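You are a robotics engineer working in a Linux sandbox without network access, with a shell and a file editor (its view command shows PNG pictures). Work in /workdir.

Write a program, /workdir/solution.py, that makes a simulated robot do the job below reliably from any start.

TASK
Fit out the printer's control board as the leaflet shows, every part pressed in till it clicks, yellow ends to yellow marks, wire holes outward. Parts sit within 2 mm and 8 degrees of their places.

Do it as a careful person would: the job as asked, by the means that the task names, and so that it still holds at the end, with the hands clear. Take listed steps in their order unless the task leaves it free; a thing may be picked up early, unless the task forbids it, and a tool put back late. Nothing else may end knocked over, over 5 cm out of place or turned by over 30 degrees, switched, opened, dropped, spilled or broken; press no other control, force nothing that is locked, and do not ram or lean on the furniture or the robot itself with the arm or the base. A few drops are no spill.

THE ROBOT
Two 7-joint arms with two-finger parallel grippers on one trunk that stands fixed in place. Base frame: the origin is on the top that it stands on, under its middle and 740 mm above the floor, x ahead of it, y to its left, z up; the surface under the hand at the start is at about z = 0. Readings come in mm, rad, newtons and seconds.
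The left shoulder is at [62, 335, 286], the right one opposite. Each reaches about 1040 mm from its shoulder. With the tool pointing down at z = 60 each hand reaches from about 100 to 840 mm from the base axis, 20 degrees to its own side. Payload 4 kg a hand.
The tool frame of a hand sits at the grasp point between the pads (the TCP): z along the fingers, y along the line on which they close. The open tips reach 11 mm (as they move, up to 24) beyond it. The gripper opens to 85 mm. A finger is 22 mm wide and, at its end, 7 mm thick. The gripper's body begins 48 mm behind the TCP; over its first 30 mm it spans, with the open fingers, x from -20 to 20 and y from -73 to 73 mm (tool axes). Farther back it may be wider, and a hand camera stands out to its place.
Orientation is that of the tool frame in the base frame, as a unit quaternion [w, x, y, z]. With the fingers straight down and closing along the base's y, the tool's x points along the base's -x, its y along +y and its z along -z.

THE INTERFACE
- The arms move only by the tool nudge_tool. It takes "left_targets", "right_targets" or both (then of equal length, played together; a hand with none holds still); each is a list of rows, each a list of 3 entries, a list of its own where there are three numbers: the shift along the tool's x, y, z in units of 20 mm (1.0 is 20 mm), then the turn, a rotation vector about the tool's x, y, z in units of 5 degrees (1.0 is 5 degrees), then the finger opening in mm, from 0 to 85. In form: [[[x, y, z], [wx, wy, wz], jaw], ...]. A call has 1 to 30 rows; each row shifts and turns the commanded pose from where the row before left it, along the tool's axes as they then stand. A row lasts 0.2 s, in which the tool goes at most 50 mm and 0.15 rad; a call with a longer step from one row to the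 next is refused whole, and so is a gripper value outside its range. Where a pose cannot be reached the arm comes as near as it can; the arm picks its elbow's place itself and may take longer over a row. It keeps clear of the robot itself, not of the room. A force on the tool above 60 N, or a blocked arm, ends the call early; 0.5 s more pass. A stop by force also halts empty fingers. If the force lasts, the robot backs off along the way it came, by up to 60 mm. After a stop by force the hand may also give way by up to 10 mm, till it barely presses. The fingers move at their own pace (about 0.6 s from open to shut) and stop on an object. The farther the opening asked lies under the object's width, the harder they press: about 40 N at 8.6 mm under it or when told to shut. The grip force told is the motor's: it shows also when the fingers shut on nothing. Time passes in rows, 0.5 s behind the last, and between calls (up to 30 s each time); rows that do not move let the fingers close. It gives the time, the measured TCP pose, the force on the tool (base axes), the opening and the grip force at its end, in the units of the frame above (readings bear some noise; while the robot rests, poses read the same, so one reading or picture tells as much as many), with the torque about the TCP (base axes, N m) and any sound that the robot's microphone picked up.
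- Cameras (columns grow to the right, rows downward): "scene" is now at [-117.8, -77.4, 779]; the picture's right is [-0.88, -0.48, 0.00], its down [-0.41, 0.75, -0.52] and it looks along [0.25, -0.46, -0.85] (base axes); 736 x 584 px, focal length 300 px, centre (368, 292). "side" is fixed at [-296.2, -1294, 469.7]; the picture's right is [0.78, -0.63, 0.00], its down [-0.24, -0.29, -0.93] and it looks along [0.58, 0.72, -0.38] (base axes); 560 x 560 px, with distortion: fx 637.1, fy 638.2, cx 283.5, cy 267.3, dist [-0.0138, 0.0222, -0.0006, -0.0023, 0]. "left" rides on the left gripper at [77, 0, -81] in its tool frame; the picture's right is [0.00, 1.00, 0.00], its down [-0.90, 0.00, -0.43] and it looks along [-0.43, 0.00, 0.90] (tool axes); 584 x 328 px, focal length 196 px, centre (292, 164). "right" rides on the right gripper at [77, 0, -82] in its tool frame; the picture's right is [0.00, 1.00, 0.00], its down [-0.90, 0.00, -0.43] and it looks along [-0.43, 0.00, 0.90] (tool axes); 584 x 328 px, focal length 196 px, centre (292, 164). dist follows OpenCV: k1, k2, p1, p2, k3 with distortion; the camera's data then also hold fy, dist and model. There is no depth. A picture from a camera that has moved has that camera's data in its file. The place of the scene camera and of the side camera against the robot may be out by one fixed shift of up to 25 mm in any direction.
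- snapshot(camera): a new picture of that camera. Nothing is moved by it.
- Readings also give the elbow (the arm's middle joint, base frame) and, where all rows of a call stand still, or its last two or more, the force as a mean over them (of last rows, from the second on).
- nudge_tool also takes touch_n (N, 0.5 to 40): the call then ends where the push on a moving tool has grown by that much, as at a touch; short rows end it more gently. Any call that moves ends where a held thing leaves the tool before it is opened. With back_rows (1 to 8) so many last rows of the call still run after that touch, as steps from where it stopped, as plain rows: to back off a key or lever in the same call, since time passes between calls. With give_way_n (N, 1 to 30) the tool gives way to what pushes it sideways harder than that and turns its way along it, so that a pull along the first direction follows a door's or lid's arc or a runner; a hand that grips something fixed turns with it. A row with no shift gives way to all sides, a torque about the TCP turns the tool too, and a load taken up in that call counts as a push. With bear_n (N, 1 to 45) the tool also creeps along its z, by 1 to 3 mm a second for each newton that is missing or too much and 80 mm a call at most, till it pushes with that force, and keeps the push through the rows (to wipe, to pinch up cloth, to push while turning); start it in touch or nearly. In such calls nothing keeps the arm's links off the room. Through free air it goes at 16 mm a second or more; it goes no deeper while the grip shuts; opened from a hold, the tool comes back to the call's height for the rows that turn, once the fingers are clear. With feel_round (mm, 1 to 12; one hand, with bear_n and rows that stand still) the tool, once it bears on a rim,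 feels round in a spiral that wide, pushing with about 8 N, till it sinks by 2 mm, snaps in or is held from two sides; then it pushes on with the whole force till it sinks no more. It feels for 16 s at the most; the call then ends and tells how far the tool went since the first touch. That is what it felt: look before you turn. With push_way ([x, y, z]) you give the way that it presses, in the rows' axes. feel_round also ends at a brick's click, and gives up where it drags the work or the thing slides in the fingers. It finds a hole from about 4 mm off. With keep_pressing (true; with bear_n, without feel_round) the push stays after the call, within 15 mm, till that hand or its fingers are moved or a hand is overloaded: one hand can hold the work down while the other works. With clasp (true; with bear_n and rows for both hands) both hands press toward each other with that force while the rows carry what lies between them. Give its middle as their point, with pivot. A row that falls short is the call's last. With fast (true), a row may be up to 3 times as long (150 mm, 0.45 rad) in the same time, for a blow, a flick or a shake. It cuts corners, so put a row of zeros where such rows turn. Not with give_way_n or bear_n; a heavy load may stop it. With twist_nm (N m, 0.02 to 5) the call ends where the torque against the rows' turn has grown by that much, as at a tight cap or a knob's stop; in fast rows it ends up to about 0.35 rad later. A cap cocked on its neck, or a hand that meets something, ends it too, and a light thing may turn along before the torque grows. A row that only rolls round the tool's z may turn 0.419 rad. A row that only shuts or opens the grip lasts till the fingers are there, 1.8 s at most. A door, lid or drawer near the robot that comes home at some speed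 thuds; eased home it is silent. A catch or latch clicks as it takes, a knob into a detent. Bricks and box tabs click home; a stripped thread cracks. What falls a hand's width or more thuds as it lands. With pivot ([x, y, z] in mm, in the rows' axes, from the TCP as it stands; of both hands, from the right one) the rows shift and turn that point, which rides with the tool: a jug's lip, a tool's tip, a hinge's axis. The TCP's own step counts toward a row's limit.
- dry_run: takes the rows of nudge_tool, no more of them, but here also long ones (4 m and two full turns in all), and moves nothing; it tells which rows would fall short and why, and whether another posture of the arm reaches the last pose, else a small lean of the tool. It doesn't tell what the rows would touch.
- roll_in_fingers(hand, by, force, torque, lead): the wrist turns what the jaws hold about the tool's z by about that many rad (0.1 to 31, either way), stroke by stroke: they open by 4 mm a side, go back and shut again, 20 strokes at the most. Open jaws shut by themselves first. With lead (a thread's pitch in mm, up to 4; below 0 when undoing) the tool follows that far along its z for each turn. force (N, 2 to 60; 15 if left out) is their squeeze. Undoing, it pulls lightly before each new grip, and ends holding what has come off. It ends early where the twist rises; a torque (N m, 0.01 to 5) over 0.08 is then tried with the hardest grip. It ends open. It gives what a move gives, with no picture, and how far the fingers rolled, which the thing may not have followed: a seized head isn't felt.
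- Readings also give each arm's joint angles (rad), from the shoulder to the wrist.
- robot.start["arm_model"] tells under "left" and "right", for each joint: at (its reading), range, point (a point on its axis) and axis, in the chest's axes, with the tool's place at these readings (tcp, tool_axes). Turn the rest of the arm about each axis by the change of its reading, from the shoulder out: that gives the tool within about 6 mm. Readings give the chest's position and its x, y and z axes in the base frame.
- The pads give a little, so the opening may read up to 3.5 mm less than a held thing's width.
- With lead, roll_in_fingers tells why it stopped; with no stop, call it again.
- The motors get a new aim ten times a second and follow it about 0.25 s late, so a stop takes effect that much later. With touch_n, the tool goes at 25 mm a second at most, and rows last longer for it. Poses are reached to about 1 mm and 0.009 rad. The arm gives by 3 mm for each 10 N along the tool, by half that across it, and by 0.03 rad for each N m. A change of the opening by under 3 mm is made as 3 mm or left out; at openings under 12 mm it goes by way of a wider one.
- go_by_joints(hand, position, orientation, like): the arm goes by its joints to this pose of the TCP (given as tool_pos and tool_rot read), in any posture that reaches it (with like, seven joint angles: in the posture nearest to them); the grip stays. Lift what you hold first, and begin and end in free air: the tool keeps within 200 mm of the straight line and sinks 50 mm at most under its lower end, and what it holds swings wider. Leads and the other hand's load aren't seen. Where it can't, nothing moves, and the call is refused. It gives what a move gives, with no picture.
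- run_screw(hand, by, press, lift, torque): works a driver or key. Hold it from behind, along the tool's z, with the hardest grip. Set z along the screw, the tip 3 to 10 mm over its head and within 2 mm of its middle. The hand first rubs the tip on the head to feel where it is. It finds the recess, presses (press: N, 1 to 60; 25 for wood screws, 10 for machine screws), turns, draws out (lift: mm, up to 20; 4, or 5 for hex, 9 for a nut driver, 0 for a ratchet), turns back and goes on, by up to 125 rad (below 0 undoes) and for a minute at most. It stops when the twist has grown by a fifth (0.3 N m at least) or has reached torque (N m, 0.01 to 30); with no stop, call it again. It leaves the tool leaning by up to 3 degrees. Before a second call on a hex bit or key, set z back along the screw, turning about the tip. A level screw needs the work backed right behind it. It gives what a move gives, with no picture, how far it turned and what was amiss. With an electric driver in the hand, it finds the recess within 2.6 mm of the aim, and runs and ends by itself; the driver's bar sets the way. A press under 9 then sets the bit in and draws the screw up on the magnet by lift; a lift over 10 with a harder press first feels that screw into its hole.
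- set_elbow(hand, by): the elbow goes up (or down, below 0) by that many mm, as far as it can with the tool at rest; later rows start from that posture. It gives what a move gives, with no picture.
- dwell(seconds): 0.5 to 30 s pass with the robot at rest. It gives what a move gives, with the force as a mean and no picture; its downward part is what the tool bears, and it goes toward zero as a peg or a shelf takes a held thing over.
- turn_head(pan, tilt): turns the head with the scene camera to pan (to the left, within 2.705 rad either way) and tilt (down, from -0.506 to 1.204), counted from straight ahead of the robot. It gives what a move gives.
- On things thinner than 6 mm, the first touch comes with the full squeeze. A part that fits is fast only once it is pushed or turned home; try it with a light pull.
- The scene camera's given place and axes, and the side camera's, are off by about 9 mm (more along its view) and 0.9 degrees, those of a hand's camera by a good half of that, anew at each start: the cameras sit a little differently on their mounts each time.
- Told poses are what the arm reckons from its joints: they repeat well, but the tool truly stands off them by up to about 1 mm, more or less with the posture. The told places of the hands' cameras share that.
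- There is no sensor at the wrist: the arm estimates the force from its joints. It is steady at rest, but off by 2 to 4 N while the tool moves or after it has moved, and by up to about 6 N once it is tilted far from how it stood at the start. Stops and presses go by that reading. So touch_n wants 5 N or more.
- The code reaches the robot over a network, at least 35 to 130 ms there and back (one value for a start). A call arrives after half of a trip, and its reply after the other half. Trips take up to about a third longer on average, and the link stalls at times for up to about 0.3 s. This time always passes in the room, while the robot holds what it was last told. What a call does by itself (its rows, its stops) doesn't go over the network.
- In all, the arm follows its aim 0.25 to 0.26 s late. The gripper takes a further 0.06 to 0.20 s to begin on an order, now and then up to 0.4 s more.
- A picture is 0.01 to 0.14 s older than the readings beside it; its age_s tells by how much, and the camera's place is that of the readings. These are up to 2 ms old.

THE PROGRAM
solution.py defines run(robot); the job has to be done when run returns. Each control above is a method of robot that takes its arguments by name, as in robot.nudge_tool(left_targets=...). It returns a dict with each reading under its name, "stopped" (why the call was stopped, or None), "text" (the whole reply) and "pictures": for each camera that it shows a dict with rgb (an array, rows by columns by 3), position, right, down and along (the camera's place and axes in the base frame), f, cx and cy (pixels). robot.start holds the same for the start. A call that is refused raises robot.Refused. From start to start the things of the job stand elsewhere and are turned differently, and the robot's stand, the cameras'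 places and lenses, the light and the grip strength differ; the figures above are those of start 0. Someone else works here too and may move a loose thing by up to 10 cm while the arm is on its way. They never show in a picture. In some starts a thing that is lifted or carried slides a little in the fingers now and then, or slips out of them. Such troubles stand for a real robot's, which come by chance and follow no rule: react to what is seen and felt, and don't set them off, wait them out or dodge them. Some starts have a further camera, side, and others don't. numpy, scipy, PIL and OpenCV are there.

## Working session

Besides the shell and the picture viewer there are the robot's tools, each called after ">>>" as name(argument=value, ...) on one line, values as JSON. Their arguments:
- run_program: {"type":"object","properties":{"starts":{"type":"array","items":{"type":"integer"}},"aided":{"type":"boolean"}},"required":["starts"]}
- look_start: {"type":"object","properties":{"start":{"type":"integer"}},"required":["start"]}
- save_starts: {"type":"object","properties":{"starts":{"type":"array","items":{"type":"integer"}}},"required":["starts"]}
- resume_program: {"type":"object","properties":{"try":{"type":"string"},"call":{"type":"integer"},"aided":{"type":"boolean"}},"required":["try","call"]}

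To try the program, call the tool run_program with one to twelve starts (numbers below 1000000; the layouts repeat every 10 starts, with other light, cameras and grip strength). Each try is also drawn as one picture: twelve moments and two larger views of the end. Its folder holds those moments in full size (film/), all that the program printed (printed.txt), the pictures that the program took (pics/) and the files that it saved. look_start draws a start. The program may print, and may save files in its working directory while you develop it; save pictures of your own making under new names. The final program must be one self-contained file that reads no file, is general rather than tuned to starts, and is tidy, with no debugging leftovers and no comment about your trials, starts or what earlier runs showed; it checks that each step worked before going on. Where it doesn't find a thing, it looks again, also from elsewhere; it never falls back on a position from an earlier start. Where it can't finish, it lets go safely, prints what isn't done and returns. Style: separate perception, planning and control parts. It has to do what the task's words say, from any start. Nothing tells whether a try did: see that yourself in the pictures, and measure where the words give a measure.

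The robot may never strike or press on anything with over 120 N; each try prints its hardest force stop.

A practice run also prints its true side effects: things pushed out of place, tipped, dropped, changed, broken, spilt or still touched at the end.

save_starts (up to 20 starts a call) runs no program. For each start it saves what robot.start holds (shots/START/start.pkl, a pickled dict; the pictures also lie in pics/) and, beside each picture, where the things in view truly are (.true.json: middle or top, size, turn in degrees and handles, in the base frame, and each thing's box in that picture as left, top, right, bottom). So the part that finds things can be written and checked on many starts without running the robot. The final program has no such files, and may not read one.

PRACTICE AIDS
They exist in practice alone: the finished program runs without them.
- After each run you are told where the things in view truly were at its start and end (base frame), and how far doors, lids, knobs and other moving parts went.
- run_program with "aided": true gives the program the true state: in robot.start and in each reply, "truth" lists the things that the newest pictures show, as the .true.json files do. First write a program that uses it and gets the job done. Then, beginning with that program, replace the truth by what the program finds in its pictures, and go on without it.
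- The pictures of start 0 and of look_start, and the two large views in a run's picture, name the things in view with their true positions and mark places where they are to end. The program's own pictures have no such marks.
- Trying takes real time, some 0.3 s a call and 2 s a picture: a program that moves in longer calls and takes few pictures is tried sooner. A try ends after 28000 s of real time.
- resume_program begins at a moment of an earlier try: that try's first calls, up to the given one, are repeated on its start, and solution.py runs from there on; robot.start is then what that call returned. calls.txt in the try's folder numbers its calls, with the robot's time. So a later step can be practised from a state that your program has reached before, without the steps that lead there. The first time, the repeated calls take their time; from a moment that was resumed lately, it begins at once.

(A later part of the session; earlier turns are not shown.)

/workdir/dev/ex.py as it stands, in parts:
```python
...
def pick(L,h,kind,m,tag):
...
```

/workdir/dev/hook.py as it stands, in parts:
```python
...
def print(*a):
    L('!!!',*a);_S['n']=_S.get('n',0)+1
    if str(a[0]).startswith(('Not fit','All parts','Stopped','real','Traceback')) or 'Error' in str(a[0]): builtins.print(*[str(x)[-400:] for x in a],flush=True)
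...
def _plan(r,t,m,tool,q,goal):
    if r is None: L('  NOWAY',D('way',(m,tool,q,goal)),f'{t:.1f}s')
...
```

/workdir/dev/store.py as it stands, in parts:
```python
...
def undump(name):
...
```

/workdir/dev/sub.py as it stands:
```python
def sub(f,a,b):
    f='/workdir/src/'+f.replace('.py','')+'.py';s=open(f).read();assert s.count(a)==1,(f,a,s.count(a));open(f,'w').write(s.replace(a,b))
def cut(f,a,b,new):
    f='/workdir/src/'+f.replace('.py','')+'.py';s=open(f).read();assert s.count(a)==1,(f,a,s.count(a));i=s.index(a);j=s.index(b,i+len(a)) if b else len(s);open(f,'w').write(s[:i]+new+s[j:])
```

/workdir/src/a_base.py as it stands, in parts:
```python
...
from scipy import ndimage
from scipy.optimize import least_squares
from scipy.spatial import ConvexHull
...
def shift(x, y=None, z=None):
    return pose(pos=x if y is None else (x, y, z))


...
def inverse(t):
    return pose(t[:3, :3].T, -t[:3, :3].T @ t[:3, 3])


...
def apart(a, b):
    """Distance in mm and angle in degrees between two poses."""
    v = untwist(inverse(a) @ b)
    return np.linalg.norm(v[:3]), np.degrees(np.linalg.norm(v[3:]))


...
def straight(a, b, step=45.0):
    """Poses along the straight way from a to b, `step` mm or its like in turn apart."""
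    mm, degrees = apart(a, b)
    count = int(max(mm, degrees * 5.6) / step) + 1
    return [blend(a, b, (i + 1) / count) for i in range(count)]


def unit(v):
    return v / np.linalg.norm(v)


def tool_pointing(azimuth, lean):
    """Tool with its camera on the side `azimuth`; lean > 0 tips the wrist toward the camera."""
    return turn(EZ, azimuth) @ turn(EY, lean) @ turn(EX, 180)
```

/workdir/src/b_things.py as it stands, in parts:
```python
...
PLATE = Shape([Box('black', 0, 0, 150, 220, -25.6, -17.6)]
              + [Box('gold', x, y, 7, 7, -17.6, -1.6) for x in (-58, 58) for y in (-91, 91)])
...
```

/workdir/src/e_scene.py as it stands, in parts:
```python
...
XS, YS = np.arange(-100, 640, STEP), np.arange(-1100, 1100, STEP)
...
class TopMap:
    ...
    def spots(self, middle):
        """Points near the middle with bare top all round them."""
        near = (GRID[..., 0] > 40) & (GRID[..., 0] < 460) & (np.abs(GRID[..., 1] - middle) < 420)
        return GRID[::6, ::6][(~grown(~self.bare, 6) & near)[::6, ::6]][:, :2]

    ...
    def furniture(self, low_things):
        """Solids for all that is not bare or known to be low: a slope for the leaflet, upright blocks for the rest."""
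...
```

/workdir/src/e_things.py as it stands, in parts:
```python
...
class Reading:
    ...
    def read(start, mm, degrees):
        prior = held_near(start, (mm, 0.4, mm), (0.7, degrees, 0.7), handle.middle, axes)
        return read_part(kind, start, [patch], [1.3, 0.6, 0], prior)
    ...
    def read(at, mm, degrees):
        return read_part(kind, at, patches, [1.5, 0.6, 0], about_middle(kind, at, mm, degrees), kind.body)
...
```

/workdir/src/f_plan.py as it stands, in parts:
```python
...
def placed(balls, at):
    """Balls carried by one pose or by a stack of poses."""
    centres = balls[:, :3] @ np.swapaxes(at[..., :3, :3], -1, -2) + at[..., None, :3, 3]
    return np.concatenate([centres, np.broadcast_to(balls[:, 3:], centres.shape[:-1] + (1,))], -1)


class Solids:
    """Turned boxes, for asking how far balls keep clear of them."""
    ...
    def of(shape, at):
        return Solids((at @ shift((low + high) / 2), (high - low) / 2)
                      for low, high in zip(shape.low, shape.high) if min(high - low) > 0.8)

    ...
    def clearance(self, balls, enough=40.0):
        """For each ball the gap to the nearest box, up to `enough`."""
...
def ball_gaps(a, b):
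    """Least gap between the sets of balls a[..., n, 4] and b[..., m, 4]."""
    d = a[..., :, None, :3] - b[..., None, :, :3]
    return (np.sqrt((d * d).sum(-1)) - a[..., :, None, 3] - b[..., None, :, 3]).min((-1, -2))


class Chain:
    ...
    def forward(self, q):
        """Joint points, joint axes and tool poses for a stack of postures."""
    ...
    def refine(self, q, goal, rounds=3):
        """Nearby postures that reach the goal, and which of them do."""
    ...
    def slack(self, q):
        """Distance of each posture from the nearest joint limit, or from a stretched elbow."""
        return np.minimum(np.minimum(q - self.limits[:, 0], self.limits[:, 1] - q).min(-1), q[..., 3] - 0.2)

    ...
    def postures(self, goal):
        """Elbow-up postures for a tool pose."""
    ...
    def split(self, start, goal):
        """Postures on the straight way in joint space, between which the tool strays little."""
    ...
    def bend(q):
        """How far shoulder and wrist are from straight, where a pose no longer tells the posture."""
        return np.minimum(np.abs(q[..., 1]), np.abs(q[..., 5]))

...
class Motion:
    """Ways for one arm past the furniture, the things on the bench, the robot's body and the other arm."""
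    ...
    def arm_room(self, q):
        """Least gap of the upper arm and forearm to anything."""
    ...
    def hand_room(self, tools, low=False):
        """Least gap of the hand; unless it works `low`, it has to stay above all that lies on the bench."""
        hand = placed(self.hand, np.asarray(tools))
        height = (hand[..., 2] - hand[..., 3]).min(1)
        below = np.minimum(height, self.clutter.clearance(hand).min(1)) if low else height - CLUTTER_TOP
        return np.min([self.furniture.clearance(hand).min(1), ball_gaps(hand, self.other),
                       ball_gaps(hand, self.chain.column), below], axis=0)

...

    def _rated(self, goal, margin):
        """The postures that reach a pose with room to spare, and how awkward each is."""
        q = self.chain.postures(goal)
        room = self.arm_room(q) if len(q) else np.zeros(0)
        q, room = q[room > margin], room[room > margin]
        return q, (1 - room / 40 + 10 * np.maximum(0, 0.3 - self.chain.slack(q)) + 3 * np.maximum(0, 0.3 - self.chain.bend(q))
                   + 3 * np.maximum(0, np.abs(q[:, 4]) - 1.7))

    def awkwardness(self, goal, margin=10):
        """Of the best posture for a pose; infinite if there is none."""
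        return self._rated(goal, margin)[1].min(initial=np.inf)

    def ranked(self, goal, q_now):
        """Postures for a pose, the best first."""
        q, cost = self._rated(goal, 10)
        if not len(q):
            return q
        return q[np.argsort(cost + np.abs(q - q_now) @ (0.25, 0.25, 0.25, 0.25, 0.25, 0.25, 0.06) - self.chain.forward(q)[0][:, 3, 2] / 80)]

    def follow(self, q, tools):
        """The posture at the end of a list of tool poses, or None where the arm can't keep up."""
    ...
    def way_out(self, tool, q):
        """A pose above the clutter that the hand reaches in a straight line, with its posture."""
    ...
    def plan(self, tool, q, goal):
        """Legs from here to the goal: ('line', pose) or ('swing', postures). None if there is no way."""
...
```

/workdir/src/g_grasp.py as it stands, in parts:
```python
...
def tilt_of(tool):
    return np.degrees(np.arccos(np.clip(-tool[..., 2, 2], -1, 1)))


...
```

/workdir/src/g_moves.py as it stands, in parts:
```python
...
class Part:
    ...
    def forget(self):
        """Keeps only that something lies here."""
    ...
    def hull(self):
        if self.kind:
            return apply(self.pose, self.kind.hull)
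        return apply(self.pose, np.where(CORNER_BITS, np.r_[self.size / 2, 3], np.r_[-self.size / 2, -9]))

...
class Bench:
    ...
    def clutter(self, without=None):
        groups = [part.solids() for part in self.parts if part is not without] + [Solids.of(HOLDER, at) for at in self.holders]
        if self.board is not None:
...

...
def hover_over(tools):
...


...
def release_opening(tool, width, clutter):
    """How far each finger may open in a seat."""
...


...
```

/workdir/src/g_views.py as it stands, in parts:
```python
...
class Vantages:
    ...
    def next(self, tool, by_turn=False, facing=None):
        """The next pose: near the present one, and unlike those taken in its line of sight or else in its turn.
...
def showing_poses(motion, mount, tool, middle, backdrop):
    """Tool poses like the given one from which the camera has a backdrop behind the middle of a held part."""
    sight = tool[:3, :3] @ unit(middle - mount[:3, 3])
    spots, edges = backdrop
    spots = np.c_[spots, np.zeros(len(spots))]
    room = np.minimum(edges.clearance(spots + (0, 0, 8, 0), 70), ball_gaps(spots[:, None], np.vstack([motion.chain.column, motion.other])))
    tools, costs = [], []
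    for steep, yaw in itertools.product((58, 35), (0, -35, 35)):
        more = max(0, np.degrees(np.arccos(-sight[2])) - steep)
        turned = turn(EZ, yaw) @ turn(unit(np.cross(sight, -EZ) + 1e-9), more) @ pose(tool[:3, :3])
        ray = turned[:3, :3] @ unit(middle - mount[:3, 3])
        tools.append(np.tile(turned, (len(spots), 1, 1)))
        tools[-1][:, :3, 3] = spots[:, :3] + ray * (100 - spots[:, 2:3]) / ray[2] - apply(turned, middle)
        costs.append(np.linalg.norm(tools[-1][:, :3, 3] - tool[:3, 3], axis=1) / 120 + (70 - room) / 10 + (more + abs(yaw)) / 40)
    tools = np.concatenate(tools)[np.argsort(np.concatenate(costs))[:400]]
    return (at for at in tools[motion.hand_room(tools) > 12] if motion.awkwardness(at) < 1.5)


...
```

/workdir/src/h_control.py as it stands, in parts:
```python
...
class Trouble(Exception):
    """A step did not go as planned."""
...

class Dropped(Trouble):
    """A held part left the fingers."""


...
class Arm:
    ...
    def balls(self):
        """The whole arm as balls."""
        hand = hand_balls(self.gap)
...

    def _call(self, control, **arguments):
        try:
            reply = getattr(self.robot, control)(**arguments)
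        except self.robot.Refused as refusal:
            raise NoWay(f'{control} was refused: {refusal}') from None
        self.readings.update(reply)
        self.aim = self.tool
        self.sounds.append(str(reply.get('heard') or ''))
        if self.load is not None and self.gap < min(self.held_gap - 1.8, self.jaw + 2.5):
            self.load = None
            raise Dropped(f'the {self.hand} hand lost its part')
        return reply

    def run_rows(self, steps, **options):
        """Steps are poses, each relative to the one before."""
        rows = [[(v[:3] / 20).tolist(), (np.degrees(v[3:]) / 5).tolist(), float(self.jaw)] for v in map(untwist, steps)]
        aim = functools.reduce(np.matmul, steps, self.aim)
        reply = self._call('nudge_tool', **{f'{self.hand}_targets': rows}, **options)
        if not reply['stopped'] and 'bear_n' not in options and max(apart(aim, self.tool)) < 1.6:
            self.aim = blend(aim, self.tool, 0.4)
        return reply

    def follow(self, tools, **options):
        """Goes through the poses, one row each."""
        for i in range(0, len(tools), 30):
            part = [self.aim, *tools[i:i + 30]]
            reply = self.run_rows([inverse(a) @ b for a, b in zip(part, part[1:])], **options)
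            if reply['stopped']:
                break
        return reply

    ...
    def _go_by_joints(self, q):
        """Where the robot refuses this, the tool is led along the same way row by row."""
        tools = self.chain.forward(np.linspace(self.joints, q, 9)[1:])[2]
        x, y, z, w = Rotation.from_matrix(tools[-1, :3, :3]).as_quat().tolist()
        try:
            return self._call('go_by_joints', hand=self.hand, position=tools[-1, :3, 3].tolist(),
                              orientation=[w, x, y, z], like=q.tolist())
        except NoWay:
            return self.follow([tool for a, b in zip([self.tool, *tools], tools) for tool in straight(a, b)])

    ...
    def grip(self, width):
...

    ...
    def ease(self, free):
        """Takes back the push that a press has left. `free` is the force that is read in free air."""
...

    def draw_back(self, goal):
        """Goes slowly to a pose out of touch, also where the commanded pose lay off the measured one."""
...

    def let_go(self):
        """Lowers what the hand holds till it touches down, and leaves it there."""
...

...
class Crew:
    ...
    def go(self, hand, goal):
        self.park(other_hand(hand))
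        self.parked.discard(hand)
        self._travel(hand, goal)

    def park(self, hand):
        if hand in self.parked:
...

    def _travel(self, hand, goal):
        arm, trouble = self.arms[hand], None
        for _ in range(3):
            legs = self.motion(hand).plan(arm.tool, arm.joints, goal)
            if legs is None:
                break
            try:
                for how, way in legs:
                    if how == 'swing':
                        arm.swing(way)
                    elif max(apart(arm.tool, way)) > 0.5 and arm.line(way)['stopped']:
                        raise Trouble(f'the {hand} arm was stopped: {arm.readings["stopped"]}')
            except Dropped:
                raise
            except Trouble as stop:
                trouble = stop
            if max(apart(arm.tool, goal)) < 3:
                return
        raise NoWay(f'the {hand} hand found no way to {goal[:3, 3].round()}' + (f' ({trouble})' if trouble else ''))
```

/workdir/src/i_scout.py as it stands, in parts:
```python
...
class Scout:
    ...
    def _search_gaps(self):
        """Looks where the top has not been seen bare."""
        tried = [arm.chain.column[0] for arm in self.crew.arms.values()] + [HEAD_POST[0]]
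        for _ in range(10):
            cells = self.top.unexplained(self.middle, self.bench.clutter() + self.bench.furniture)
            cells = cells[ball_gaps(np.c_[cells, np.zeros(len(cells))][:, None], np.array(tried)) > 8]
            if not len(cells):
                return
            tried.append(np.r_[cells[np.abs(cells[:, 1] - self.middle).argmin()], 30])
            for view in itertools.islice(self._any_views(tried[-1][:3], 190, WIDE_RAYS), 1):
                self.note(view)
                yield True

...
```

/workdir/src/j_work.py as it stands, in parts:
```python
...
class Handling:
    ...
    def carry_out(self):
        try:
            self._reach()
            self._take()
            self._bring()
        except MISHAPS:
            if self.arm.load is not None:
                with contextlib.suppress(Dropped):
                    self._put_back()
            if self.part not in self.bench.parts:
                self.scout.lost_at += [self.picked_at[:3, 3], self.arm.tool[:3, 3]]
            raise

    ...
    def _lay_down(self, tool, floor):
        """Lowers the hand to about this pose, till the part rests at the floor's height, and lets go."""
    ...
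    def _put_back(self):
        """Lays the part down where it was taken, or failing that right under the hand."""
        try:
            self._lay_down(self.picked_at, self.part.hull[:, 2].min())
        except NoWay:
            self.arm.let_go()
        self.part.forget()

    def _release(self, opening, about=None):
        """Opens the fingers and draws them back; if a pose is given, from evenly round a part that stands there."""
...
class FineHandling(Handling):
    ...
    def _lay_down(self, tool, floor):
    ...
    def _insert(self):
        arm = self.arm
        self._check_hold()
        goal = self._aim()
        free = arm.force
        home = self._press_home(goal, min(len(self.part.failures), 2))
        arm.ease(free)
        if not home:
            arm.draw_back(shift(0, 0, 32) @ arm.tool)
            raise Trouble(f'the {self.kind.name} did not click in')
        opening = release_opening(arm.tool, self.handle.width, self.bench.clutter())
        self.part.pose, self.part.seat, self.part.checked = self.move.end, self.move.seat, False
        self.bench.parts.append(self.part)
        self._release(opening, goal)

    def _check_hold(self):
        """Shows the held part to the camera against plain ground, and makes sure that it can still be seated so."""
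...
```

```bash
cd /workdir; python3 - <<'E'
import re,glob,numpy as np
Z=[];X=[]
for f in sorted(glob.glob('runs/019_*/log.txt')):
    cur=[];out=[]
    for l in open(f):
        m=re.match(r'\s+#(\d+) (\d+) (\w+) (\w) \[([^\]]*)\] F \[[^\]]*\] g ([\d.]+)(.*)',l)
        if not m: continue
        p=np.array(m[5].split(),float);who=m[7].split()[-1]
        if m[3]=='go' and ('swing<_check_hold' in who or 'swing<_aim' in who or 'swing<_lay_down' in who): cur.append((int(m[2]),p,who))
        elif cur:
            out.append((cur[0][2][6:9],len(cur),int(max(c[1][2] for c in cur)),int(max(c[1][0] for c in cur)),int(min(c[1][0] for c in cur))));cur=[]
    print(f[5:16],len(out),' '.join(f'{w}{n}:z{z}x{x}' for w,n,z,x,x0 in out if z>150 or x>380))
E
```

```text
019_start20 0 
019_start21 0 
019_start22 0 
019_start23 0 
019_start24 0 
019_start25 0 
019_start26 0 
019_start27 0 
019_start28 0 
019_start29 0 
```

```bash
cd /workdir; grep -n -B7 "lost its part" runs/019_start25/log.txt | cut -c1-190 | head -50; grep -n "^    #20[0-5] " runs/019_start24/log.txt | cut -c1-200
```

```text
343-    #270 558 nu7 r [  52.4 -589.2   30.1] F [-1.1  2.1 -0.8] g 27.6 {'touch_n': 11}   feel_along<_get_round
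344-   view 59 _confirm<_take
345-  CONF d040_conf 59 [0.1 0.1 0. ] 0.3deg expl 0.72 TRUE stepper driver d[-0.2  0.1  0.3] yaw127.0 tilt180
346-    #272 560 nu3 r [  52.5 -589.1   30. ] F [-1.   2.2 -0.8] g 15.0    grip<_take
347-    #273 561 nu5 r [  52.9 -589.2   74.7] F [ 0.6  1.6 -2.6] g 15.0    _lift<_take
348-    #274 562 nu2 r [  52.7 -589.2  124.9] F [ 1.7  2.6 -2.5] g 15.0    _lay_down<_bring
349-    #275 566 go r [  19.7 -661.   142.6] F [ 3.2 -0.3 -1.4] g 5.2  stopped (right hand): the held thing left the tool; the commanded pose is now the measured one {'heard': 'thud', 'stopp
350:!!! Z2: the right hand lost its part
--
582-   view 100 _confirm<_take
583-  CONF d068_conf 100 [0.1 0.1 0. ] 1.1deg expl 0.48 TRUE extruder driver d[-0.2 -0.2  0. ] yaw76.0 tilt0
584-    #472 979 nu4 r [ 329.2 -524.9   37. ] F [3.3 3.2 0. ] g 24.8 {'touch_n': 10}   _take<carry_out
585-    #473 981 nu3 r [ 329.4 -523.8   38.1] F [0.7 3.  1.8] g 11.2    grip<_take
586-    #474 982 nu5 r [ 329.3 -523.2   83.1] F [ 0.7  1.5 -1.4] g 11.2    _lift<_take
587-    #475 983 nu2 r [ 329.2 -523.1  133.9] F [ 1.   2.8 -1. ] g 11.2    _check_hold<_insert
588-    #476 989 go r [ 282.4 -645.4  190.2] F [-0.1  1.4 -1.5] g 0.0  stopped (right hand): the held thing left the tool; the commanded pose is now the measured one {'heard': 'thud', 'stopp
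589:!!! E: the right hand lost its part
--
1534-  CONF d134_conf 274 [ 0.3 -0.6  0. ] 0.0deg expl 0.71 TRUE narrow terminal block d[-0.   0.7 -0.1] yaw-20.0 tilt90
1535-    #1254 2361 nu7 r [ -31.5 -359.5   26.2] F [ 0.8  1.3 -0.3] g 25.2 {'touch_n': 11}   feel_along<_get_round
1536-   view 275 _confirm<_take
1537-  CONF d135_conf 275 [ 0.6 -0.1  0. ] 0.1deg expl 0.73 TRUE narrow terminal block d[-0.7  0.8 -0.1] yaw-20.0 tilt90
1538-    #1256 2362 nu2 r [ -31.  -360.    26.1] F [ 1.2  1.1 -0.7] g 25.2 {'touch_n': 10}   _take<carry_out
1539-    #1257 2363 nu3 r [ -31.  -360.    26.2] F [ 1.2  0.7 -0.5] g 14.0    grip<_take
1540-    #1258 2365 nu5 r [ -31.2 -360.2   71.8] F [ 0.6  0.2 -1.6] g 2.8  stopped in row 5 (right hand): the held thing left the tool; the commanded pose is now the measured one {'stopped i
1541:!!! FAN: the right hand lost its part
265:    #200 422 nu1 r [ 330.4 -263.9  121.2] F [-0.9  0.8 -2.4] g 22.1    _lay_down<_bring
266:    #201 427 go r [ 431.  -126.5  180.3] F [-0.8 -1.6 -1.1] g 22.1    _g<swing
267:    #202 432 go r [346.4 -50.6 122.3] F [-0.6 -1.7  0.2] g 22.1    _g<swing
268:    #203 433 nu2 r [345.9 -50.5  52.7] F [-0.7 -2.  -0.6] g 22.1    _lay_down<_bring
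269:    #204 435 nu9 r [345.8 -50.4  36.8] F [-2.8 -0.7  1.9] g 22.1 {'touch_n': 10} stopped in row 6 (right hand): the force on the tool changed by as much as was asked; the commanded pose now lies o
270:    #205 436 nu1 r [346.2 -50.3  38.7] F [-1.5 -0.8 -0.6] g 22.1    feel_along<_lower
```

```bash
cd /workdir; cat runs/019_*/log.txt | grep -c " go [lr] "; cat runs/019_*/log.txt | grep REFUSED | sed 's/[0-9.-]\+/N/g' | sort | uniq -c; cat runs/019_*/log.txt | grep JOINTS | cut -c1-200 | head -20; cat runs/019_*/log.txt | grep " go [lr] " | sed 's/.*go [lr] \[\([^]]*\)\].*/\1/' | awk '{print int($3/20)*20}' | sort -n | uniq -c | tr '\n' ' '
```

```text
5227
     32     REFUSED go_by_joints it found no way there; nothing moved
    JOINTS left refused [1.18, 1.23, 0.06, 0.84, 1.69, -0.16, -1.66] [1.08, 0.98, -0.05, 0.45, 0.82, 0.44, -2.12] [1.04, 0.99, -0.24, 0.44, 1.01, 0.48, -2.16] 13.1
    JOINTS left refused [1.31, 1.09, 0.61, 0.52, -0.07, 1.76, 1.31] [1.36, 0.9, 0.58, 1.1, -0.55, 1.15, -0.37] [1.43, 0.94, 0.76, 1.1, -0.7, 1.2, -0.3] 20.5
    JOINTS right refused [1.3, -0.18, -0.01, 1.93, -1.9, -1.92, -0.38] [0.59, 0.88, 0.14, 2.43, -2.45, -1.5, 0.11] [0.66, 0.88, 0.24, 2.44, -2.45, -1.45, 0.18] 12.0
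    JOINTS left refused [0.96, 0.62, -0.06, 1.56, 1.36, -0.98, -0.28] [1.07, 0.78, -0.02, 1.06, 0.57, 0.38, -1.72] [1.12, 0.78, 0.1, 1.06, 0.36, 0.36, -1.57] 13.3
    JOINTS left refused [1.32, 1.21, -0.07, 0.55, 0.44, 0.9, 2.45] [1.23, 0.64, -0.0, 2.01, 0.41, -0.73, 0.04] [0.7, 0.83, -0.8, 1.99, -0.05, -0.63, 0.88] 19.2
    JOINTS right refused [0.83, 0.44, -0.46, 2.02, -1.87, -0.74, -2.2] [0.68, 0.56, -0.18, 1.73, -1.31, 0.54, -0.71] [0.49, 0.6, -0.47, 1.72, -1.12, 0.41, -0.81] 12.9
    JOINTS left refused [1.22, 1.12, -0.24, 0.47, -0.14, 1.46, -1.82] [1.11, 0.91, -0.0, 1.07, 0.16, 1.5, 0.42] [0.93, 0.96, -0.44, 1.05, 0.46, 1.57, 0.22] 18.4
    JOINTS right refused [1.09, 0.72, -0.16, 1.67, 0.23, 1.69, 0.25] [0.99, 0.89, -0.75, 1.99, 0.38, 1.43, 2.65] [0.8, 1.13, -1.14, 1.99, 0.55, 1.59, 2.3] 19.1
    JOINTS right refused [-0.77, 0.41, -0.28, 2.0, -1.87, -0.98, 0.08] [-0.87, 0.4, 0.37, 1.7, -0.98, 0.4, -1.53] [-1.72, 0.56, -0.91, 1.67, -2.23, -0.36, 0.01] 26.0
    JOINTS right refused [-1.72, 0.56, -0.91, 1.67, -2.23, -0.36, 0.01] [-1.87, 0.6, -0.85, 1.72, -0.97, 0.46, 1.28] [-1.81, 0.57, -0.73, 1.72, -1.06, 0.53, 1.34] 26.0
    JOINTS left refused [1.05, 0.91, -0.34, 1.3, -0.23, 1.36, 2.3] [0.95, 0.28, -0.29, 1.62, 1.3, 1.62, 0.82] [1.5, 0.28, 0.44, 1.64, 1.15, 1.43, 0.89] 20.3
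    JOINTS right other [1.77, -0.21, 0.35, 1.32, 0.3, 1.42, 1.78] [2.95, -1.05, 0.82, 1.1, 0.39, 1.67, 0.74] [2.72, -0.67, 1.54, 1.11, -0.35, 1.67, 1.31] 24.5
    JOINTS right refused [0.24, 0.38, -0.07, 1.71, 1.7, -0.84, -0.29] [0.81, 0.23, -0.05, 1.52, 0.96, 0.3, 0.7] [0.56, 0.26, -0.38, 1.51, 1.14, 0.37, 0.59] 19.3
    JOINTS right other [2.02, -0.82, -0.78, 1.63, -0.16, 1.03, -0.91] [1.6, -1.04, 0.12, 1.88, -0.54, 0.96, -0.43] [1.08, -0.94, 0.32, 1.88, -1.01, 1.39, 0.03] 30.8
    JOINTS right refused [0.6, 0.51, -0.01, 1.21, 0.73, 0.36, 0.37] [0.09, 0.52, 0.0, 1.67, 1.43, -1.07, 0.13] [-0.22, 0.58, -0.46, 1.65, 1.57, -0.86, 0.16] 14.0
    JOINTS right refused [-0.22, 0.23, -0.69, 2.35, 0.77, -0.26, -0.94] [-0.57, -0.34, -0.32, 2.43, -0.02, 0.29, -1.91] [-0.63, -0.35, -0.35, 2.43, -0.13, 0.29, -1.8] 14.0
    JOINTS right refused [-0.63, -0.35, -0.35, 2.43, -0.13, 0.29, -1.8] [-1.26, 0.95, 0.07, 2.17, -0.76, 1.4, -2.95] [-1.22, 0.95, 0.12, 2.16, -0.77, 1.43, -2.93] 14.0
    JOINTS left refused [0.91, 0.38, -0.09, 2.06, 0.27, 0.27, 0.01] [0.81, 0.44, -0.17, 2.27, 1.53, -0.22, 2.18] [1.03, 0.43, 0.12, 2.28, 1.51, -0.35, 2.18] 18.5
    JOINTS right refused [0.67, -0.22, -0.63, 2.41, 1.08, 0.81, 2.75] [0.06, -0.75, -0.29, 2.43, 1.87, 0.88, 2.95] [0.33, -0.7, -0.27, 2.43, 1.81, 1.13, 3.04] 85.0
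    JOINTS right refused [-1.74, 0.39, -0.46, 2.22, 1.97, -0.43, -0.64] [-1.34, 0.37, -0.54, 2.15, 1.23, 0.26, -0.36] [-1.27, 0.35, -0.44, 2.16, 1.18, 0.22, -0.3] 22.4
     19 80    1320 100     843 120     686 140     508 160     294 180     200 200     132 220     101 240     104 260      82 280      95 300      93 320      99 340     143 360     123 380      84 400      73 420      48 440      32 460      36 480      25 500      25 520      11 540      11 560      13 580       8 600       7 620       6 640       5 660       1 680 # Notes (dev)
```

```bash
cd /workdir; cat > solution.py <<'E'
import time
exec(open('/workdir/dev/sub.py').read())
def run(robot):
    def d(rows):
        t=time.time()
        try: r=robot.dry_run(right_targets=rows); print(round(time.time()-t,2),{k:v for k,v in r.items() if k not in('pictures','truth')})
        except robot.Refused as e: print('REF',e)
    d([[[0,0,1],[0,0,0],85]]*3)
    d([[[0,0,0],[0,0,1.6],85]]*30)
    d([[[0,0,0],[0,0,-1.6],85]]*30)
    d([[[-2,0,0],[0,0,0],85]]*30)
    d([[[0,8,0],[0,0,0],85]]*4)
    d([[[0,0,0],[0,0,0],85]]*31)
E
```

```text
(no output)
```

>>> run_program(starts=[0], aided=true)

```text
start 0: the program ran to its end; ended at 0 s after 6 calls; force stops 0; side effects: none; picture: runs/020_start0/film.png
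truly, at the start (base frame, mm): stepper driver middle [417.0, -192.0, 7.0], turned 49.0 degrees; stepper driver middle [424.0, -365.0, 7.0], turned 24.0 degrees; stepper driver middle [408.0, -408.0, 11.0], turned 83.0 degrees; stepper driver middle [322.0, -328.0, 11.0], turned 50.0 degrees; extruder driver middle [333.0, -113.0, 7.0], turned -85.0 degrees; blade fuse middle [375.0, -690.0, 3.0], turned 108.0 degrees; blade fuse middle [358.0, -499.0, 3.0], turned -17.0 degrees; blade fuse middle [181.0, -902.0, 3.0], turned -89.0 degrees; wide terminal block middle [367.0, -305.0, 7.0], turned -101.0 degrees; wide terminal block middle [89.0, -889.0, 7.0], turned 110.0 degrees; narrow terminal block middle [114.0, -608.0, 6.0], turned 147.0 degrees; narrow terminal block middle [346.0, -608.0, 6.0], turned 30.0 degrees; plug-in relay middle [92.0, -133.0, 8.0], turned -164.0 degrees; radio module middle [45.0, -510.0, 8.0], turned 140.0 degrees; fan bridge middle [383.0, -822.0, 16.0], turned -95.0 degrees; parts holder middle [220.0, -720.0, 7.0], turned -90.0 degrees
truly, at the end (base frame, mm): stepper driver middle [417.0, -192.0, 7.0], turned 49.0 degrees; stepper driver middle [424.0, -365.0, 7.0], turned 24.0 degrees; stepper driver middle [408.0, -408.0, 11.0], turned 83.0 degrees; stepper driver middle [322.0, -328.0, 11.0], turned 50.0 degrees; extruder driver middle [333.0, -113.0, 7.0], turned -85.0 degrees; blade fuse middle [375.0, -690.0, 3.0], turned 108.0 degrees; blade fuse middle [358.0, -499.0, 3.0], turned -17.0 degrees; blade fuse middle [181.0, -902.0, 3.0], turned -89.0 degrees; wide terminal block middle [367.0, -305.0, 7.0], turned -101.0 degrees; wide terminal block middle [89.0, -889.0, 7.0], turned 110.0 degrees; narrow terminal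 block middle [114.0, -608.0, 6.0], turned 147.0 degrees; narrow terminal block middle [346.0, -608.0, 6.0], turned 30.0 degrees; plug-in relay middle [92.0, -133.0, 8.0], turned -164.0 degrees; radio module middle [45.0, -510.0, 8.0], turned 140.0 degrees; fan bridge middle [383.0, -822.0, 16.0], turned -95.0 degrees; parts holder middle [220.0, -720.0, 7.0], turned -90.0 degrees
0.12 {'stopped': None, 'text': 'every row is in reach', 'every row is in reach': ''}
0.55 {'stopped': None, 'text': 'right hand would fall short: row 16, 17, 18, 19, 20, 21, 22, 23, 24, 25, 26, 27, 28, 29, 30 (row 16: joint 6, 7 at its end (1 is at the shoulder); short by 1.0 mm and 0.07 rad; another posture of the arm reaches the last pose)', 'right hand would fall short': 'row 16, 17, 18, 19, 20, 21, 22, 23, 24, 25, 26, 27, 28, 29, 30 (row 16: joint 6, 7 at its end (1 is at the shoulder); short by 1.0 mm and 0.07 rad; another posture of the arm reaches the last pose)'}
0.15 {'stopped': None, 'text': 'every row is in reach', 'every row is in reach': ''}
0.72 {'stopped': None, 'text': 'right hand would fall short: row 9, 10, 11, 12, 13, 14, 15, 16, 17, 18, 19, 20, 21, 22, 23, 24, 25, 26, 27, 28, 29, 30 (row 9: joint 4 at its end (1 is at the shoulder); short by 6.0 mm and 0.0 rad; no clear posture reaches the last pose from here)', 'right hand would fall short': 'row 9, 10, 11, 12, 13, 14, 15, 16, 17, 18, 19, 20, 21, 22, 23, 24, 25, 26, 27, 28, 29, 30 (row 9: joint 4 at its end (1 is at the shoulder); short by 6.0 mm and 0.0 rad; no clear posture reaches the last pose from here)'}
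0.2 {'stopped': None, 'text': 'every row is in reach', 'every row is in reach': ''}
REF the rows must be a list of 1 to 30 entries
```

```bash
cd /workdir; cat >> src/f_plan.py <<'E'


class Carriage:
    """Ways for a hand that holds a part: low and over the open bench, where the part is not lost if it slips."""

    ROOM, FLOOR, OPEN = 20.0, 18.0, 110.0

    def __init__(self, motion, board):
        self.motion, self.chain, self.plate = motion, motion.chain, Solids.of(PLATE, board)
        self.posts = np.vstack([self.chain.column[:1], motion.other[motion.other[:, 2] < 30]])

    def _room(self, tools):
        hand = placed(self.motion.hand, tools)
        return np.minimum(self.motion.hand_room(tools, low=True), (hand[..., 2] - hand[..., 3]).min(1) - self.FLOOR)

    def _needs(self, tools, room):
        """The room asked for along a way; less near its ends, which are given."""
        way = np.r_[0, np.linalg.norm(np.diff(tools[:, :3, 3], axis=0), axis=1).cumsum()]
        first, last = self._room(tools[[0, -1]]) - 2
        return np.minimum(room, np.minimum(first + 0.3 * way, last + 0.3 * (way[-1] - way)))

    def _terms(self, q, needs):
        """For each posture, what should change evenly along the way and what should be small."""
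        tools = self.chain.forward(q)[2]
        under = np.c_[tools[:, :2, 3], np.full(len(q), 10), np.zeros(len(q))]
        edges = np.minimum(self.motion.furniture.clearance(under, self.OPEN), under[:, 0] - XS[0] - 20)
        lacks = np.c_[0.6 * (self.OPEN - edges), 0.5 * (60 - ball_gaps(under[:, None], self.posts)), 0.4 * (25 - self.plate.clearance(under)),
                      5 * (needs - self._room(tools)), 3 * (30 - self.motion.arm_room(q)), 250 * (0.3 - self.chain.slack(q))]
        return np.c_[tools[:, :3, 3], 110 * q], np.c_[0.4 * tools[:, 2, 3], np.maximum(lacks, 0)]

    def _relaxed(self, q):
        """The postures between the first and the last one, moved to where the terms are least; and the cost."""
        count, damping = len(q), 300.0
        needs = self._needs(self.chain.forward(q)[2], self.ROOM)
        steps = np.kron(np.diff(np.eye(count), axis=0), np.eye(10))

        def misfit(even, small):
            return np.r_[steps @ even.ravel(), small.ravel()]
        left = misfit(*self._terms(q, needs))
        for _ in range(14):
            probes = (q[:, None] + 0.004 * np.r_[np.zeros((1, 7)), np.eye(7)]).reshape(-1, 7)
            even, small = (block_diag(*np.swapaxes(t[:, 1:] - t[:, :1], 1, 2) / 0.004)[:, 7:-7]
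                           for t in (terms.reshape(count, 8, -1) for terms in self._terms(probes, np.repeat(needs, 8))))
            slope = np.vstack([steps @ even, small])
            for _ in range(6):
                step = np.linalg.solve(slope.T @ slope + damping * np.eye(slope.shape[1]), -slope.T @ left)
                tried = q + np.pad(step, 7).reshape(-1, 7)
                new = misfit(*self._terms(tried, needs))
                if new @ new < left @ left:
                    q, left, damping = tried, new, damping / 2
                    break
                damping *= 5
            else:
                break
        return q, left @ left

    def _spread(self, postures):
        """Postures evenly along the way through the given ones."""
        q = np.vstack([np.linspace(a, b, 20) for a, b in zip(postures, postures[1:])])
        way = np.r_[0, np.linalg.norm(np.diff(np.c_[self.chain.forward(q)[2][:, :3, 3], 110 * q], axis=0), axis=1).cumsum()]
        shares = np.linspace(0, way[-1], int(np.clip(way[-1] / 35, 6, 30)))
        return np.array([np.interp(shares, way, joint) for joint in q.T]).T

    def ways(self, tool, q, goal):
        """Lists of tool poses that lead to the goal, the best first."""
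        motion, found = self.motion, []
        leave = motion.way_out(tool, q)
        for posture in motion.ranked(goal, q)[:12] if leave else ():
            if len(found) == 3 or any(np.abs(posture - other).max() < 1.3 for _, _, other in found):
                continue
            arrive = motion.way_out(goal, posture)
            route = arrive and motion.route(leave[1], arrive[1])
            if route:
                way = self._relaxed(self._spread([q, leave[1], *route, posture]))[0]
                way, cost = self._relaxed(self._spread(way))
                found.append((cost, [*self.chain.forward(way[1:-1])[2], goal], posture))
        for cost, tools, _ in sorted(found, key=lambda way: way[0]):
            fine = np.array([tool] + [at for a, b in zip([tool, *tools], tools) for at in straight(a, b, 8)])
            if (self._room(fine) > self._needs(fine, self.ROOM) - 8).all():
                yield tools
E
sed -i 's/^from scipy.optimize import least_squares/from scipy.linalg import block_diag\nfrom scipy.optimize import least_squares/' src/a_base.py
cat > dev/t_carry.py <<'E'
from load import *
import sys
run=sys.argv[1];step=int(sys.argv[2]);R=[];ims=[]
def expo(P,m):
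    u=np.c_[P[:,:2],np.full(len(P),10),np.zeros(len(P))]
    return P[:,2].max(),np.minimum(m.furniture.clearance(u,200),P[:,0]+80).min(),np.linalg.norm(np.diff(P,axis=0),axis=1).sum()
for f in sorted(glob.glob(f'/workdir/runs/{run}_*/d*_plan.pkl'))[::step]:
    bench,motions,hc,part,seat,move=undump(f)
    if move is None: continue
    m0=motions[move.hand];ch=m0.chain;pick=move.start@move.grasp.tool
    q0=np.array([0.6,0.6,0,1.5,0,1.2,0])*(1 if move.hand=='right' else (1,1,1,1,1,1,1))
    Q=m0.ranked(hover_over(pick),ch.postures(shift(300,ch.shoulder[1],200)@tool_pointing(0,0))[0])
    if not len(Q): continue
    tool=shift(0,0,45)@pick;q=ch.refine(Q[0],tool,6)[0][0]
    bench.parts=[p for p in bench.parts if p is not part]
    held=inverse(move.grasp.tool)
    m=Motion(ch,bench.furniture,bench.clutter(),m0.other,move.grasp.handle.width,placed(part.kind.balls(),held))
    goal=shift(0,0,part.kind.travel+24 if move.seat else 25)@move.end@move.grasp.tool
    legs=m.plan(tool,q,goal);P=[tool[:3,3]];qq=q
    for how,way in legs or ():
        if how=='line':
            P.append(way[:3,3]);e=m.follow(qq,straight(ch.forward(qq)[2][0],way));qq=e if e is not None else qq
        else:
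            for g in way: P+=list(ch.forward(np.linspace(qq,g,10))[2][:,:3,3]);qq=g
    t=time.time();w=next(Carriage(m,bench.board).ways(tool,q,goal),None);t=time.time()-t
    a=expo(np.array(P),m);b=expo(np.array([tool]+w)[:,:3,3],m) if w else (np.nan,)*3
    R.append((*a,*b,t))
    if not w or b[0]>140 or len(sys.argv)>3: print(f[14:34],move.hand[0],pick[:3,3].round(),goal[:3,3].round(),f'{tilt_of(pick):.0f}>{tilt_of(goal):.0f}',np.round(R[-1]),legs is None)
R=np.array(R);print(len(R),'none',np.isnan(R[:,3]).sum());print(np.nanpercentile(R,[10,50,75,90,100],axis=0).round(1))
E
cd dev; time python3 t_carry.py 019 5
```

```text
019_start25/d122_pla r [  57. -689.   23.] [ 164. -508.   92.] 58>32 [ 68. 137.   0.  nan  nan  nan   0.] True
56 none 1
[[ 132.   -16.5  296.7   72.7   54.8   82.4    2.9]
 [ 179.1   50.8  444.6   89.9   78.   220.4    4. ]
 [ 209.4   80.5  646.3   99.1  123.   310.9    5. ]
 [ 302.9  137.8  999.   106.8  145.1  384.7    5.6]
 [ 560.3  189.2 1893.6  126.5  192.4  629.5    6.6]]
real	3m58.045s
user	3m51.999s
sys	0m5.361s
```

```bash
cd /workdir; cat dev/sub.py; python3 - <<'E'
exec(open('/workdir/dev/sub.py').read())
cut('f_plan','    def _spread(self, postures):',None,'''    def _spread(self, postures):
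        """Postures evenly along the way through the given ones."""
        q = np.vstack([np.linspace(a, b, 20) for a, b in zip(postures, postures[1:])])
        way = way_along(self._course(q))
        shares = np.linspace(0, way[-1], int(np.clip(way[-1] / 35, 6, 30)))
        return np.array([np.interp(shares, way, joint) for joint in q.T]).T

    def ways(self, tool, q, goal):
        """Lists of tool poses that lead to the goal, the shortest first."""
        motion, routes = self.motion, []
        leave = motion.way_out(tool, q)
        for posture in motion.ranked(goal, q)[:12] if leave else ():
            if len(routes) < 3 and all(np.abs(posture - other[-1]).max() > 1.3 for other in routes):
                arrive = motion.way_out(goal, posture)
                route = arrive and motion.route(leave[1], arrive[1])
                routes += [self._spread([q, leave[1], *route, posture])] if route else []
        for route in sorted(routes, key=lambda route: way_along(self._course(route))[-1] + 150 * motion.awkward(route[-1:])[0]):
            tools = [*self.chain.forward(self._relaxed(self._spread(self._relaxed(route)))[1:-1])[2], goal]
            fine = np.array([tool] + through([tool, *tools], 8))
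            if (self._room(fine) > self._needs(fine) - 8).all():
                yield tools
''')
sub('f_plan','''    def _needs(self, tools, room):
        """The room asked for along a way; less near its ends, which are given."""
        way = np.r_[0, np.linalg.norm(np.diff(tools[:, :3, 3], axis=0), axis=1).cumsum()]
        first, last = self._room(tools[[0, -1]]) - 2
        return np.minimum(room, np.minimum(first + 0.3 * way, last + 0.3 * (way[-1] - way)))
''','''    def _needs(self, tools):
        """The room asked for along a way; less near its ends, which are given."""
        way, (first, last) = way_along(tools[:, :3, 3]), self._room(tools[[0, -1]]) - 2
        return np.minimum(self.ROOM, np.minimum(first + 0.3 * way, last + 0.3 * (way[-1] - way)))

    def _course(self, q):
        """The tool's place and the joints' angles on one scale."""
        return np.c_[self.chain.forward(q)[2][:, :3, 3], 110 * q]
''')
sub('f_plan','return np.c_[tools[:, :3, 3], 110 * q], np.c_[0.4','return self._course(q), np.c_[0.4')
sub('f_plan','''where the terms are least; and the cost."""''','''where the terms are least."""''')
sub('f_plan','self._needs(self.chain.forward(q)[2], self.ROOM)','self._needs(self.chain.forward(q)[2])')
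sub('f_plan','        return q, left @ left\n','        return q\n')
sub('f_plan','for _ in range(14):\n            probes','for _ in range(10):\n            probes')
sub('f_plan','''    def _rated(self, goal, margin):
        """The postures that reach a pose with room to spare, and how awkward each is."""
        q = self.chain.postures(goal)
        room = self.arm_room(q) if len(q) else np.zeros(0)
        q, room = q[room > margin], room[room > margin]
        return q, (1 - room / 40 + 10 * np.maximum(0, 0.3 - self.chain.slack(q)) + 3 * np.maximum(0, 0.3 - self.chain.bend(q))
                   + 3 * np.maximum(0, np.abs(q[:, 4]) - 1.7))
''','''    def awkward(self, q, margin=0):
        """How awkward each posture is; infinite if it leaves the arm less room than the margin."""
        room = self.arm_room(q) if len(q) else np.zeros(0)
        return (np.where(room > margin, 1 - room / 40, np.inf) + 10 * np.maximum(0, 0.3 - self.chain.slack(q))
                + 3 * np.maximum(0, 0.3 - self.chain.bend(q)) + 3 * np.maximum(0, np.abs(q[:, 4]) - 1.7))
''')
sub('f_plan','return self._rated(goal, margin)[1].min(initial=np.inf)','return self.awkward(self.chain.postures(goal), margin).min(initial=np.inf)')
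sub('f_plan','''        q, cost = self._rated(goal, 10)
        if not len(q):
            return q
        return q[np.argsort(cost + np.abs(q - q_now) @ (0.25, 0.25, 0.25, 0.25, 0.25, 0.25, 0.06) - self.chain.forward(q)[0][:, 3, 2] / 80)]
''','''        q = self.chain.postures(goal)
        if not len(q):
            return q
        cost = self.awkward(q, 10) + np.abs(q - q_now) @ (0.25, 0.25, 0.25, 0.25, 0.25, 0.25, 0.06) - self.chain.forward(q)[0][:, 3, 2] / 80
        return q[np.argsort(cost)[:np.isfinite(cost).sum()]]
''')
sub('a_base','''def unit(v):''','''def through(poses, step=45.0):
    """The same along the straight ways from each pose to the next."""
    return [at for a, b in zip(poses, poses[1:]) for at in straight(a, b, step)]


def way_along(points):
    """How far each point lies from the first, along the line through them."""
    return np.r_[0, np.linalg.norm(np.diff(points, axis=0), axis=1).cumsum()]


def unit(v):''')
# control
sub('h_control','''class Dropped(Trouble):
    """A held part left the fingers."""
''','''class Slipped(Trouble):
    """A held part left the fingers, or toppled between them."""
''')
sub('h_control','''        if self.load is not None and self.gap < min(self.held_gap - 1.8, self.jaw + 2.5):
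            self.load = None
            raise Dropped(f'the {self.hand} hand lost its part')
        return reply

    def run_rows(self, steps, **options):
        """Steps are poses, each relative to the one before."""
        rows = [[(v[:3] / 20).tolist(), (np.degrees(v[3:]) / 5).tolist(), float(self.jaw)] for v in map(untwist, steps)]
        aim = functools.reduce(np.matmul, steps, self.aim)
        reply = self._call('nudge_tool', **{f'{self.hand}_targets': rows}, **options)
''','''        if self.load is not None and self.gap < min(self.held_gap - 1.8, self.jaw + 2.5):
            load, self.load = self.load, None
            self.grip(0)
            self.load = load if self.gap > 3 else None
            raise Slipped(f'the {self.hand} hand lost ' + ('its part' if self.load is None else 'its hold'))
        return reply

    def _targets(self, steps):
        """Steps are poses, each relative to the one before."""
        return {f'{self.hand}_targets': [[(v[:3] / 20).tolist(), (np.degrees(v[3:]) / 5).tolist(), float(self.jaw)]
                                         for v in map(untwist, steps)]}

    def can_follow(self, tools):
        try:
            return 'short' not in self.robot.dry_run(**self._targets([inverse(a) @ b for a, b in zip([self.aim, *tools], tools)]))['text']
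        except self.robot.Refused:
            return False

    def run_rows(self, steps, **options):
        aim = functools.reduce(np.matmul, steps, self.aim)
        reply = self._call('nudge_tool', **self._targets(steps), **options)
''')
sub('h_control','self.follow([tool for a, b in zip([self.tool, *tools], tools) for tool in straight(a, b)])','self.follow(through([self.tool, *tools]))')
sub('h_control','''        self.parked.discard(hand)
        self._travel(hand, goal)
''','''        self.parked.discard(hand)
        if self.arms[hand].load is None or not self._carry(hand, goal):
            self._travel(hand, goal)
''')
sub('h_control','''    def _travel(self, hand, goal):''','''    def _carry(self, hand, goal):
        """Takes a held part to the goal by a low way, if there is one from whose end the arm can go on down."""
        arm = self.arms[hand]
        for tools in Carriage(self.motion(hand), self.bench.board).ways(arm.tool, arm.joints, goal):
            if arm.can_follow(tools + [shift(0, 0, -30) @ goal]):
                return not arm.follow(through([arm.tool, *tools]))['stopped'] and max(apart(arm.tool, goal)) < 3
        return False

    def _travel(self, hand, goal):''')
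sub('h_control','except Dropped:','except Slipped:')
sub('j_work','''                with contextlib.suppress(Dropped):
                    self._put_back()''','''                self._put_back()''')
sub('j_work','''        try:
            self._lay_down(self.picked_at, self.part.hull[:, 2].min())
        except NoWay:
            self.arm.let_go()
        self.part.forget()''','''        with contextlib.suppress(Trouble):
            self._lay_down(self.picked_at, self.part.hull[:, 2].min())
        with contextlib.suppress(Trouble):
            if self.arm.load is not None:
                self.arm.let_go()
        self.part.forget()''')
sub('j_work','''        arm.ease(free)
        if not home:
            arm.draw_back(shift(0, 0, 32) @ arm.tool)
            raise Trouble(f'the {self.kind.name} did not click in')
        opening = release_opening(arm.tool, self.handle.width, self.bench.clutter())
        self.part.pose, self.part.seat, self.part.checked = self.move.end, self.move.seat, False
        self.bench.parts.append(self.part)
        self._release(opening, goal)''','''        if not home:
            arm.ease(free)
            arm.draw_back(shift(0, 0, 32) @ arm.tool)
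            raise Trouble(f'the {self.kind.name} did not click in')
        clutter, arm.load = self.bench.clutter(), None
        self.part.pose, self.part.seat, self.part.checked = self.move.end, self.move.seat, False
        self.bench.parts.append(self.part)
        arm.ease(free)
        self._release(release_opening(arm.tool, self.handle.width, clutter), goal)''')
sub('g_views','''    for steep, yaw in itertools.product((58, 35), (0, -35, 35)):''','''    for steep, yaw, height in itertools.product((58, 35), (0, -35, 35), (70, 105)):''')
sub('g_views','ray * (100 - spots[:, 2:3])','ray * (height - spots[:, 2:3])')
sub('g_views','(70 - room) / 10 + (more + abs(yaw)) / 40)','(70 - room) / 10 + (more + abs(yaw) + height) / 40)')
sub('g_views','tools[motion.hand_room(tools) > 12]','tools[motion.hand_room(tools, low=True) > 22]')
E
grep -n Dropped src/* dev/hook.py dev/extra.py; cd dev; time python3 t_carry.py 019 7
```

```text
def sub(f,a,b):
    f='/workdir/src/'+f.replace('.py','')+'.py';s=open(f).read();assert s.count(a)==1,(f,a,s.count(a));open(f,'w').write(s.replace(a,b))
def cut(f,a,b,new):
    f='/workdir/src/'+f.replace('.py','')+'.py';s=open(f).read();assert s.count(a)==1,(f,a,s.count(a));i=s.index(a);j=s.index(b,i+len(a)) if b else len(s);open(f,'w').write(s[:i]+new+s[j:])
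019_start23/d063_pla l [ -42. -241.   29.] [328.  84.  47.] 7>68 [ 334.   -2. 1665.   nan   nan   nan    3.] False
39 none 1
[[ 153.3  -19.4  317.5   75.2   50.5  153.3    0.7]
 [ 178.6   53.   547.3   91.7   89.   281.9    1.1]
 [ 211.1   96.6  727.    96.   121.9  419.7    1.5]
 [ 298.8  140.2 1069.4  103.9  181.7  531.5    2.2]
 [ 434.6  178.  1664.6  126.5  200.   793.5    3.9]]
real	0m56.446s
user	0m55.763s
sys	0m0.632s
```

```bash
cd /workdir/dev; cat > /tmp/g.py <<'E'
import pickle,glob,numpy as np
import sys;sys.path.insert(0,'/workdir/dev')
np.set_printoptions(precision=2,suppress=True,linewidth=200)
for d in sorted(glob.glob('/workdir/runs/019_*')):
    G={'left':[],'right':[]}
    for f in sorted(glob.glob(d+'/v*.pkl')):
        m=pickle.load(open(f,'rb'));G[m['hand']].append(m['grey'])
    for h,g in G.items():
        if len(g)>5:
            g=np.array(g);u=np.median(g,0);r=(g/u).mean(1);c=(g/u/r[:,None])
            print(d[-2:],h[0],len(g),u,np.percentile(r,[0,2,10,90,98,100]),'cast',np.percentile(np.abs(c-1).max(1),[50,98,100]),'first',r[:3])
E
python3 /tmp/g.py
```

```text
20 l 20 [110.5 104.5  97.5] [0.71 0.72 0.73 1.07 1.09 1.09] cast [0.02 0.03 0.03] first [0.95 1.06 0.94]
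20 r 188 [107. 103.  96.] [0.48 0.56 0.76 1.15 1.2  1.22] cast [0.01 0.07 0.11] first [0.98 1.12 1.03]
21 l 41 [ 99. 100.  97.] [0.58 0.64 0.71 1.25 1.36 1.44] cast [0.01 0.04 0.04] first [0.87 0.92 0.75]
21 r 226 [88. 83. 78.] [0.79 0.81 0.88 1.11 1.26 1.35] cast [0.01 0.02 0.04] first [1.   1.06 1.06]
22 l 16 [91.  95.5 96. ] [0.73 0.77 0.88 1.09 1.15 1.18] cast [0.02 0.05 0.05] first [0.87 1.02 1.09]
22 r 394 [86. 90. 87.] [0.36 0.41 0.69 1.14 1.22 1.32] cast [0.01 0.05 0.07] first [1.04 1.04 1.14]
23 l 31 [ 99. 100. 103.] [0.55 0.67 0.81 1.13 1.17 1.19] cast [0.02 0.04 0.05] first [0.78 1.   0.94]
23 r 200 [93. 94. 94.] [0.34 0.44 0.66 1.14 1.25 1.32] cast [0.01 0.05 0.06] first [1.08 1.03 1.06]
24 l 16 [116.5 110.5 108. ] [0.86 0.87 0.88 1.08 1.17 1.21] cast [0.01 0.05 0.06] first [0.91 1.07 1.02]
24 r 443 [105. 105.  99.] [0.51 0.74 0.84 1.14 1.2  1.34] cast [0.01 0.03 0.07] first [1.05 0.93 1.14]
25 l 14 [102.  97.  85.] [0.63 0.7  0.89 1.1  1.23 1.26] cast [0.01 0.02 0.02] first [1.05 1.13 0.98]
25 r 482 [81. 80. 74.] [0.61 0.78 0.84 1.13 1.19 1.24] cast [0.01 0.03 0.04] first [0.88 0.91 1.11]
26 l 11 [84. 83. 80.] [0.81 0.83 0.91 1.22 1.23 1.23] cast [0.01 0.03 0.03] first [1.05 1.23 1.09]
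26 r 195 [93. 95. 90.] [0.66 0.71 0.79 1.14 1.23 1.35] cast [0.02 0.05 0.06] first [1.09 1.05 1.09]
27 l 20 [76.  79.5 76. ] [0.36 0.41 0.51 1.33 1.43 1.46] cast [0.01 0.05 0.06] first [0.97 1.46 1.08]
27 r 413 [ 96. 101. 100.] [0.31 0.42 0.77 1.17 1.23 1.37] cast [0.01 0.05 0.1 ] first [0.97 0.95 0.98]
28 l 35 [99. 99. 92.] [0.5  0.53 0.74 1.15 1.25 1.27] cast [0.02 0.05 0.05] first [0.91 1.16 1.04]
28 r 170 [108. 101.  95.] [0.53 0.64 0.8  1.11 1.19 1.27] cast [0.02 0.11 0.14] first [1.08 1.1  1.07]
29 l 22 [84.5 81.  76. ] [0.74 0.76 0.8  1.18 1.21 1.21] cast [0.01 0.05 0.05] first [0.82 1.21 1.  ]
29 r 585 [75. 75. 71.] [0.4  0.6  0.79 1.17 1.26 1.41] cast [0.01 0.05 0.11] first [1.06 1.08 1.26]
```

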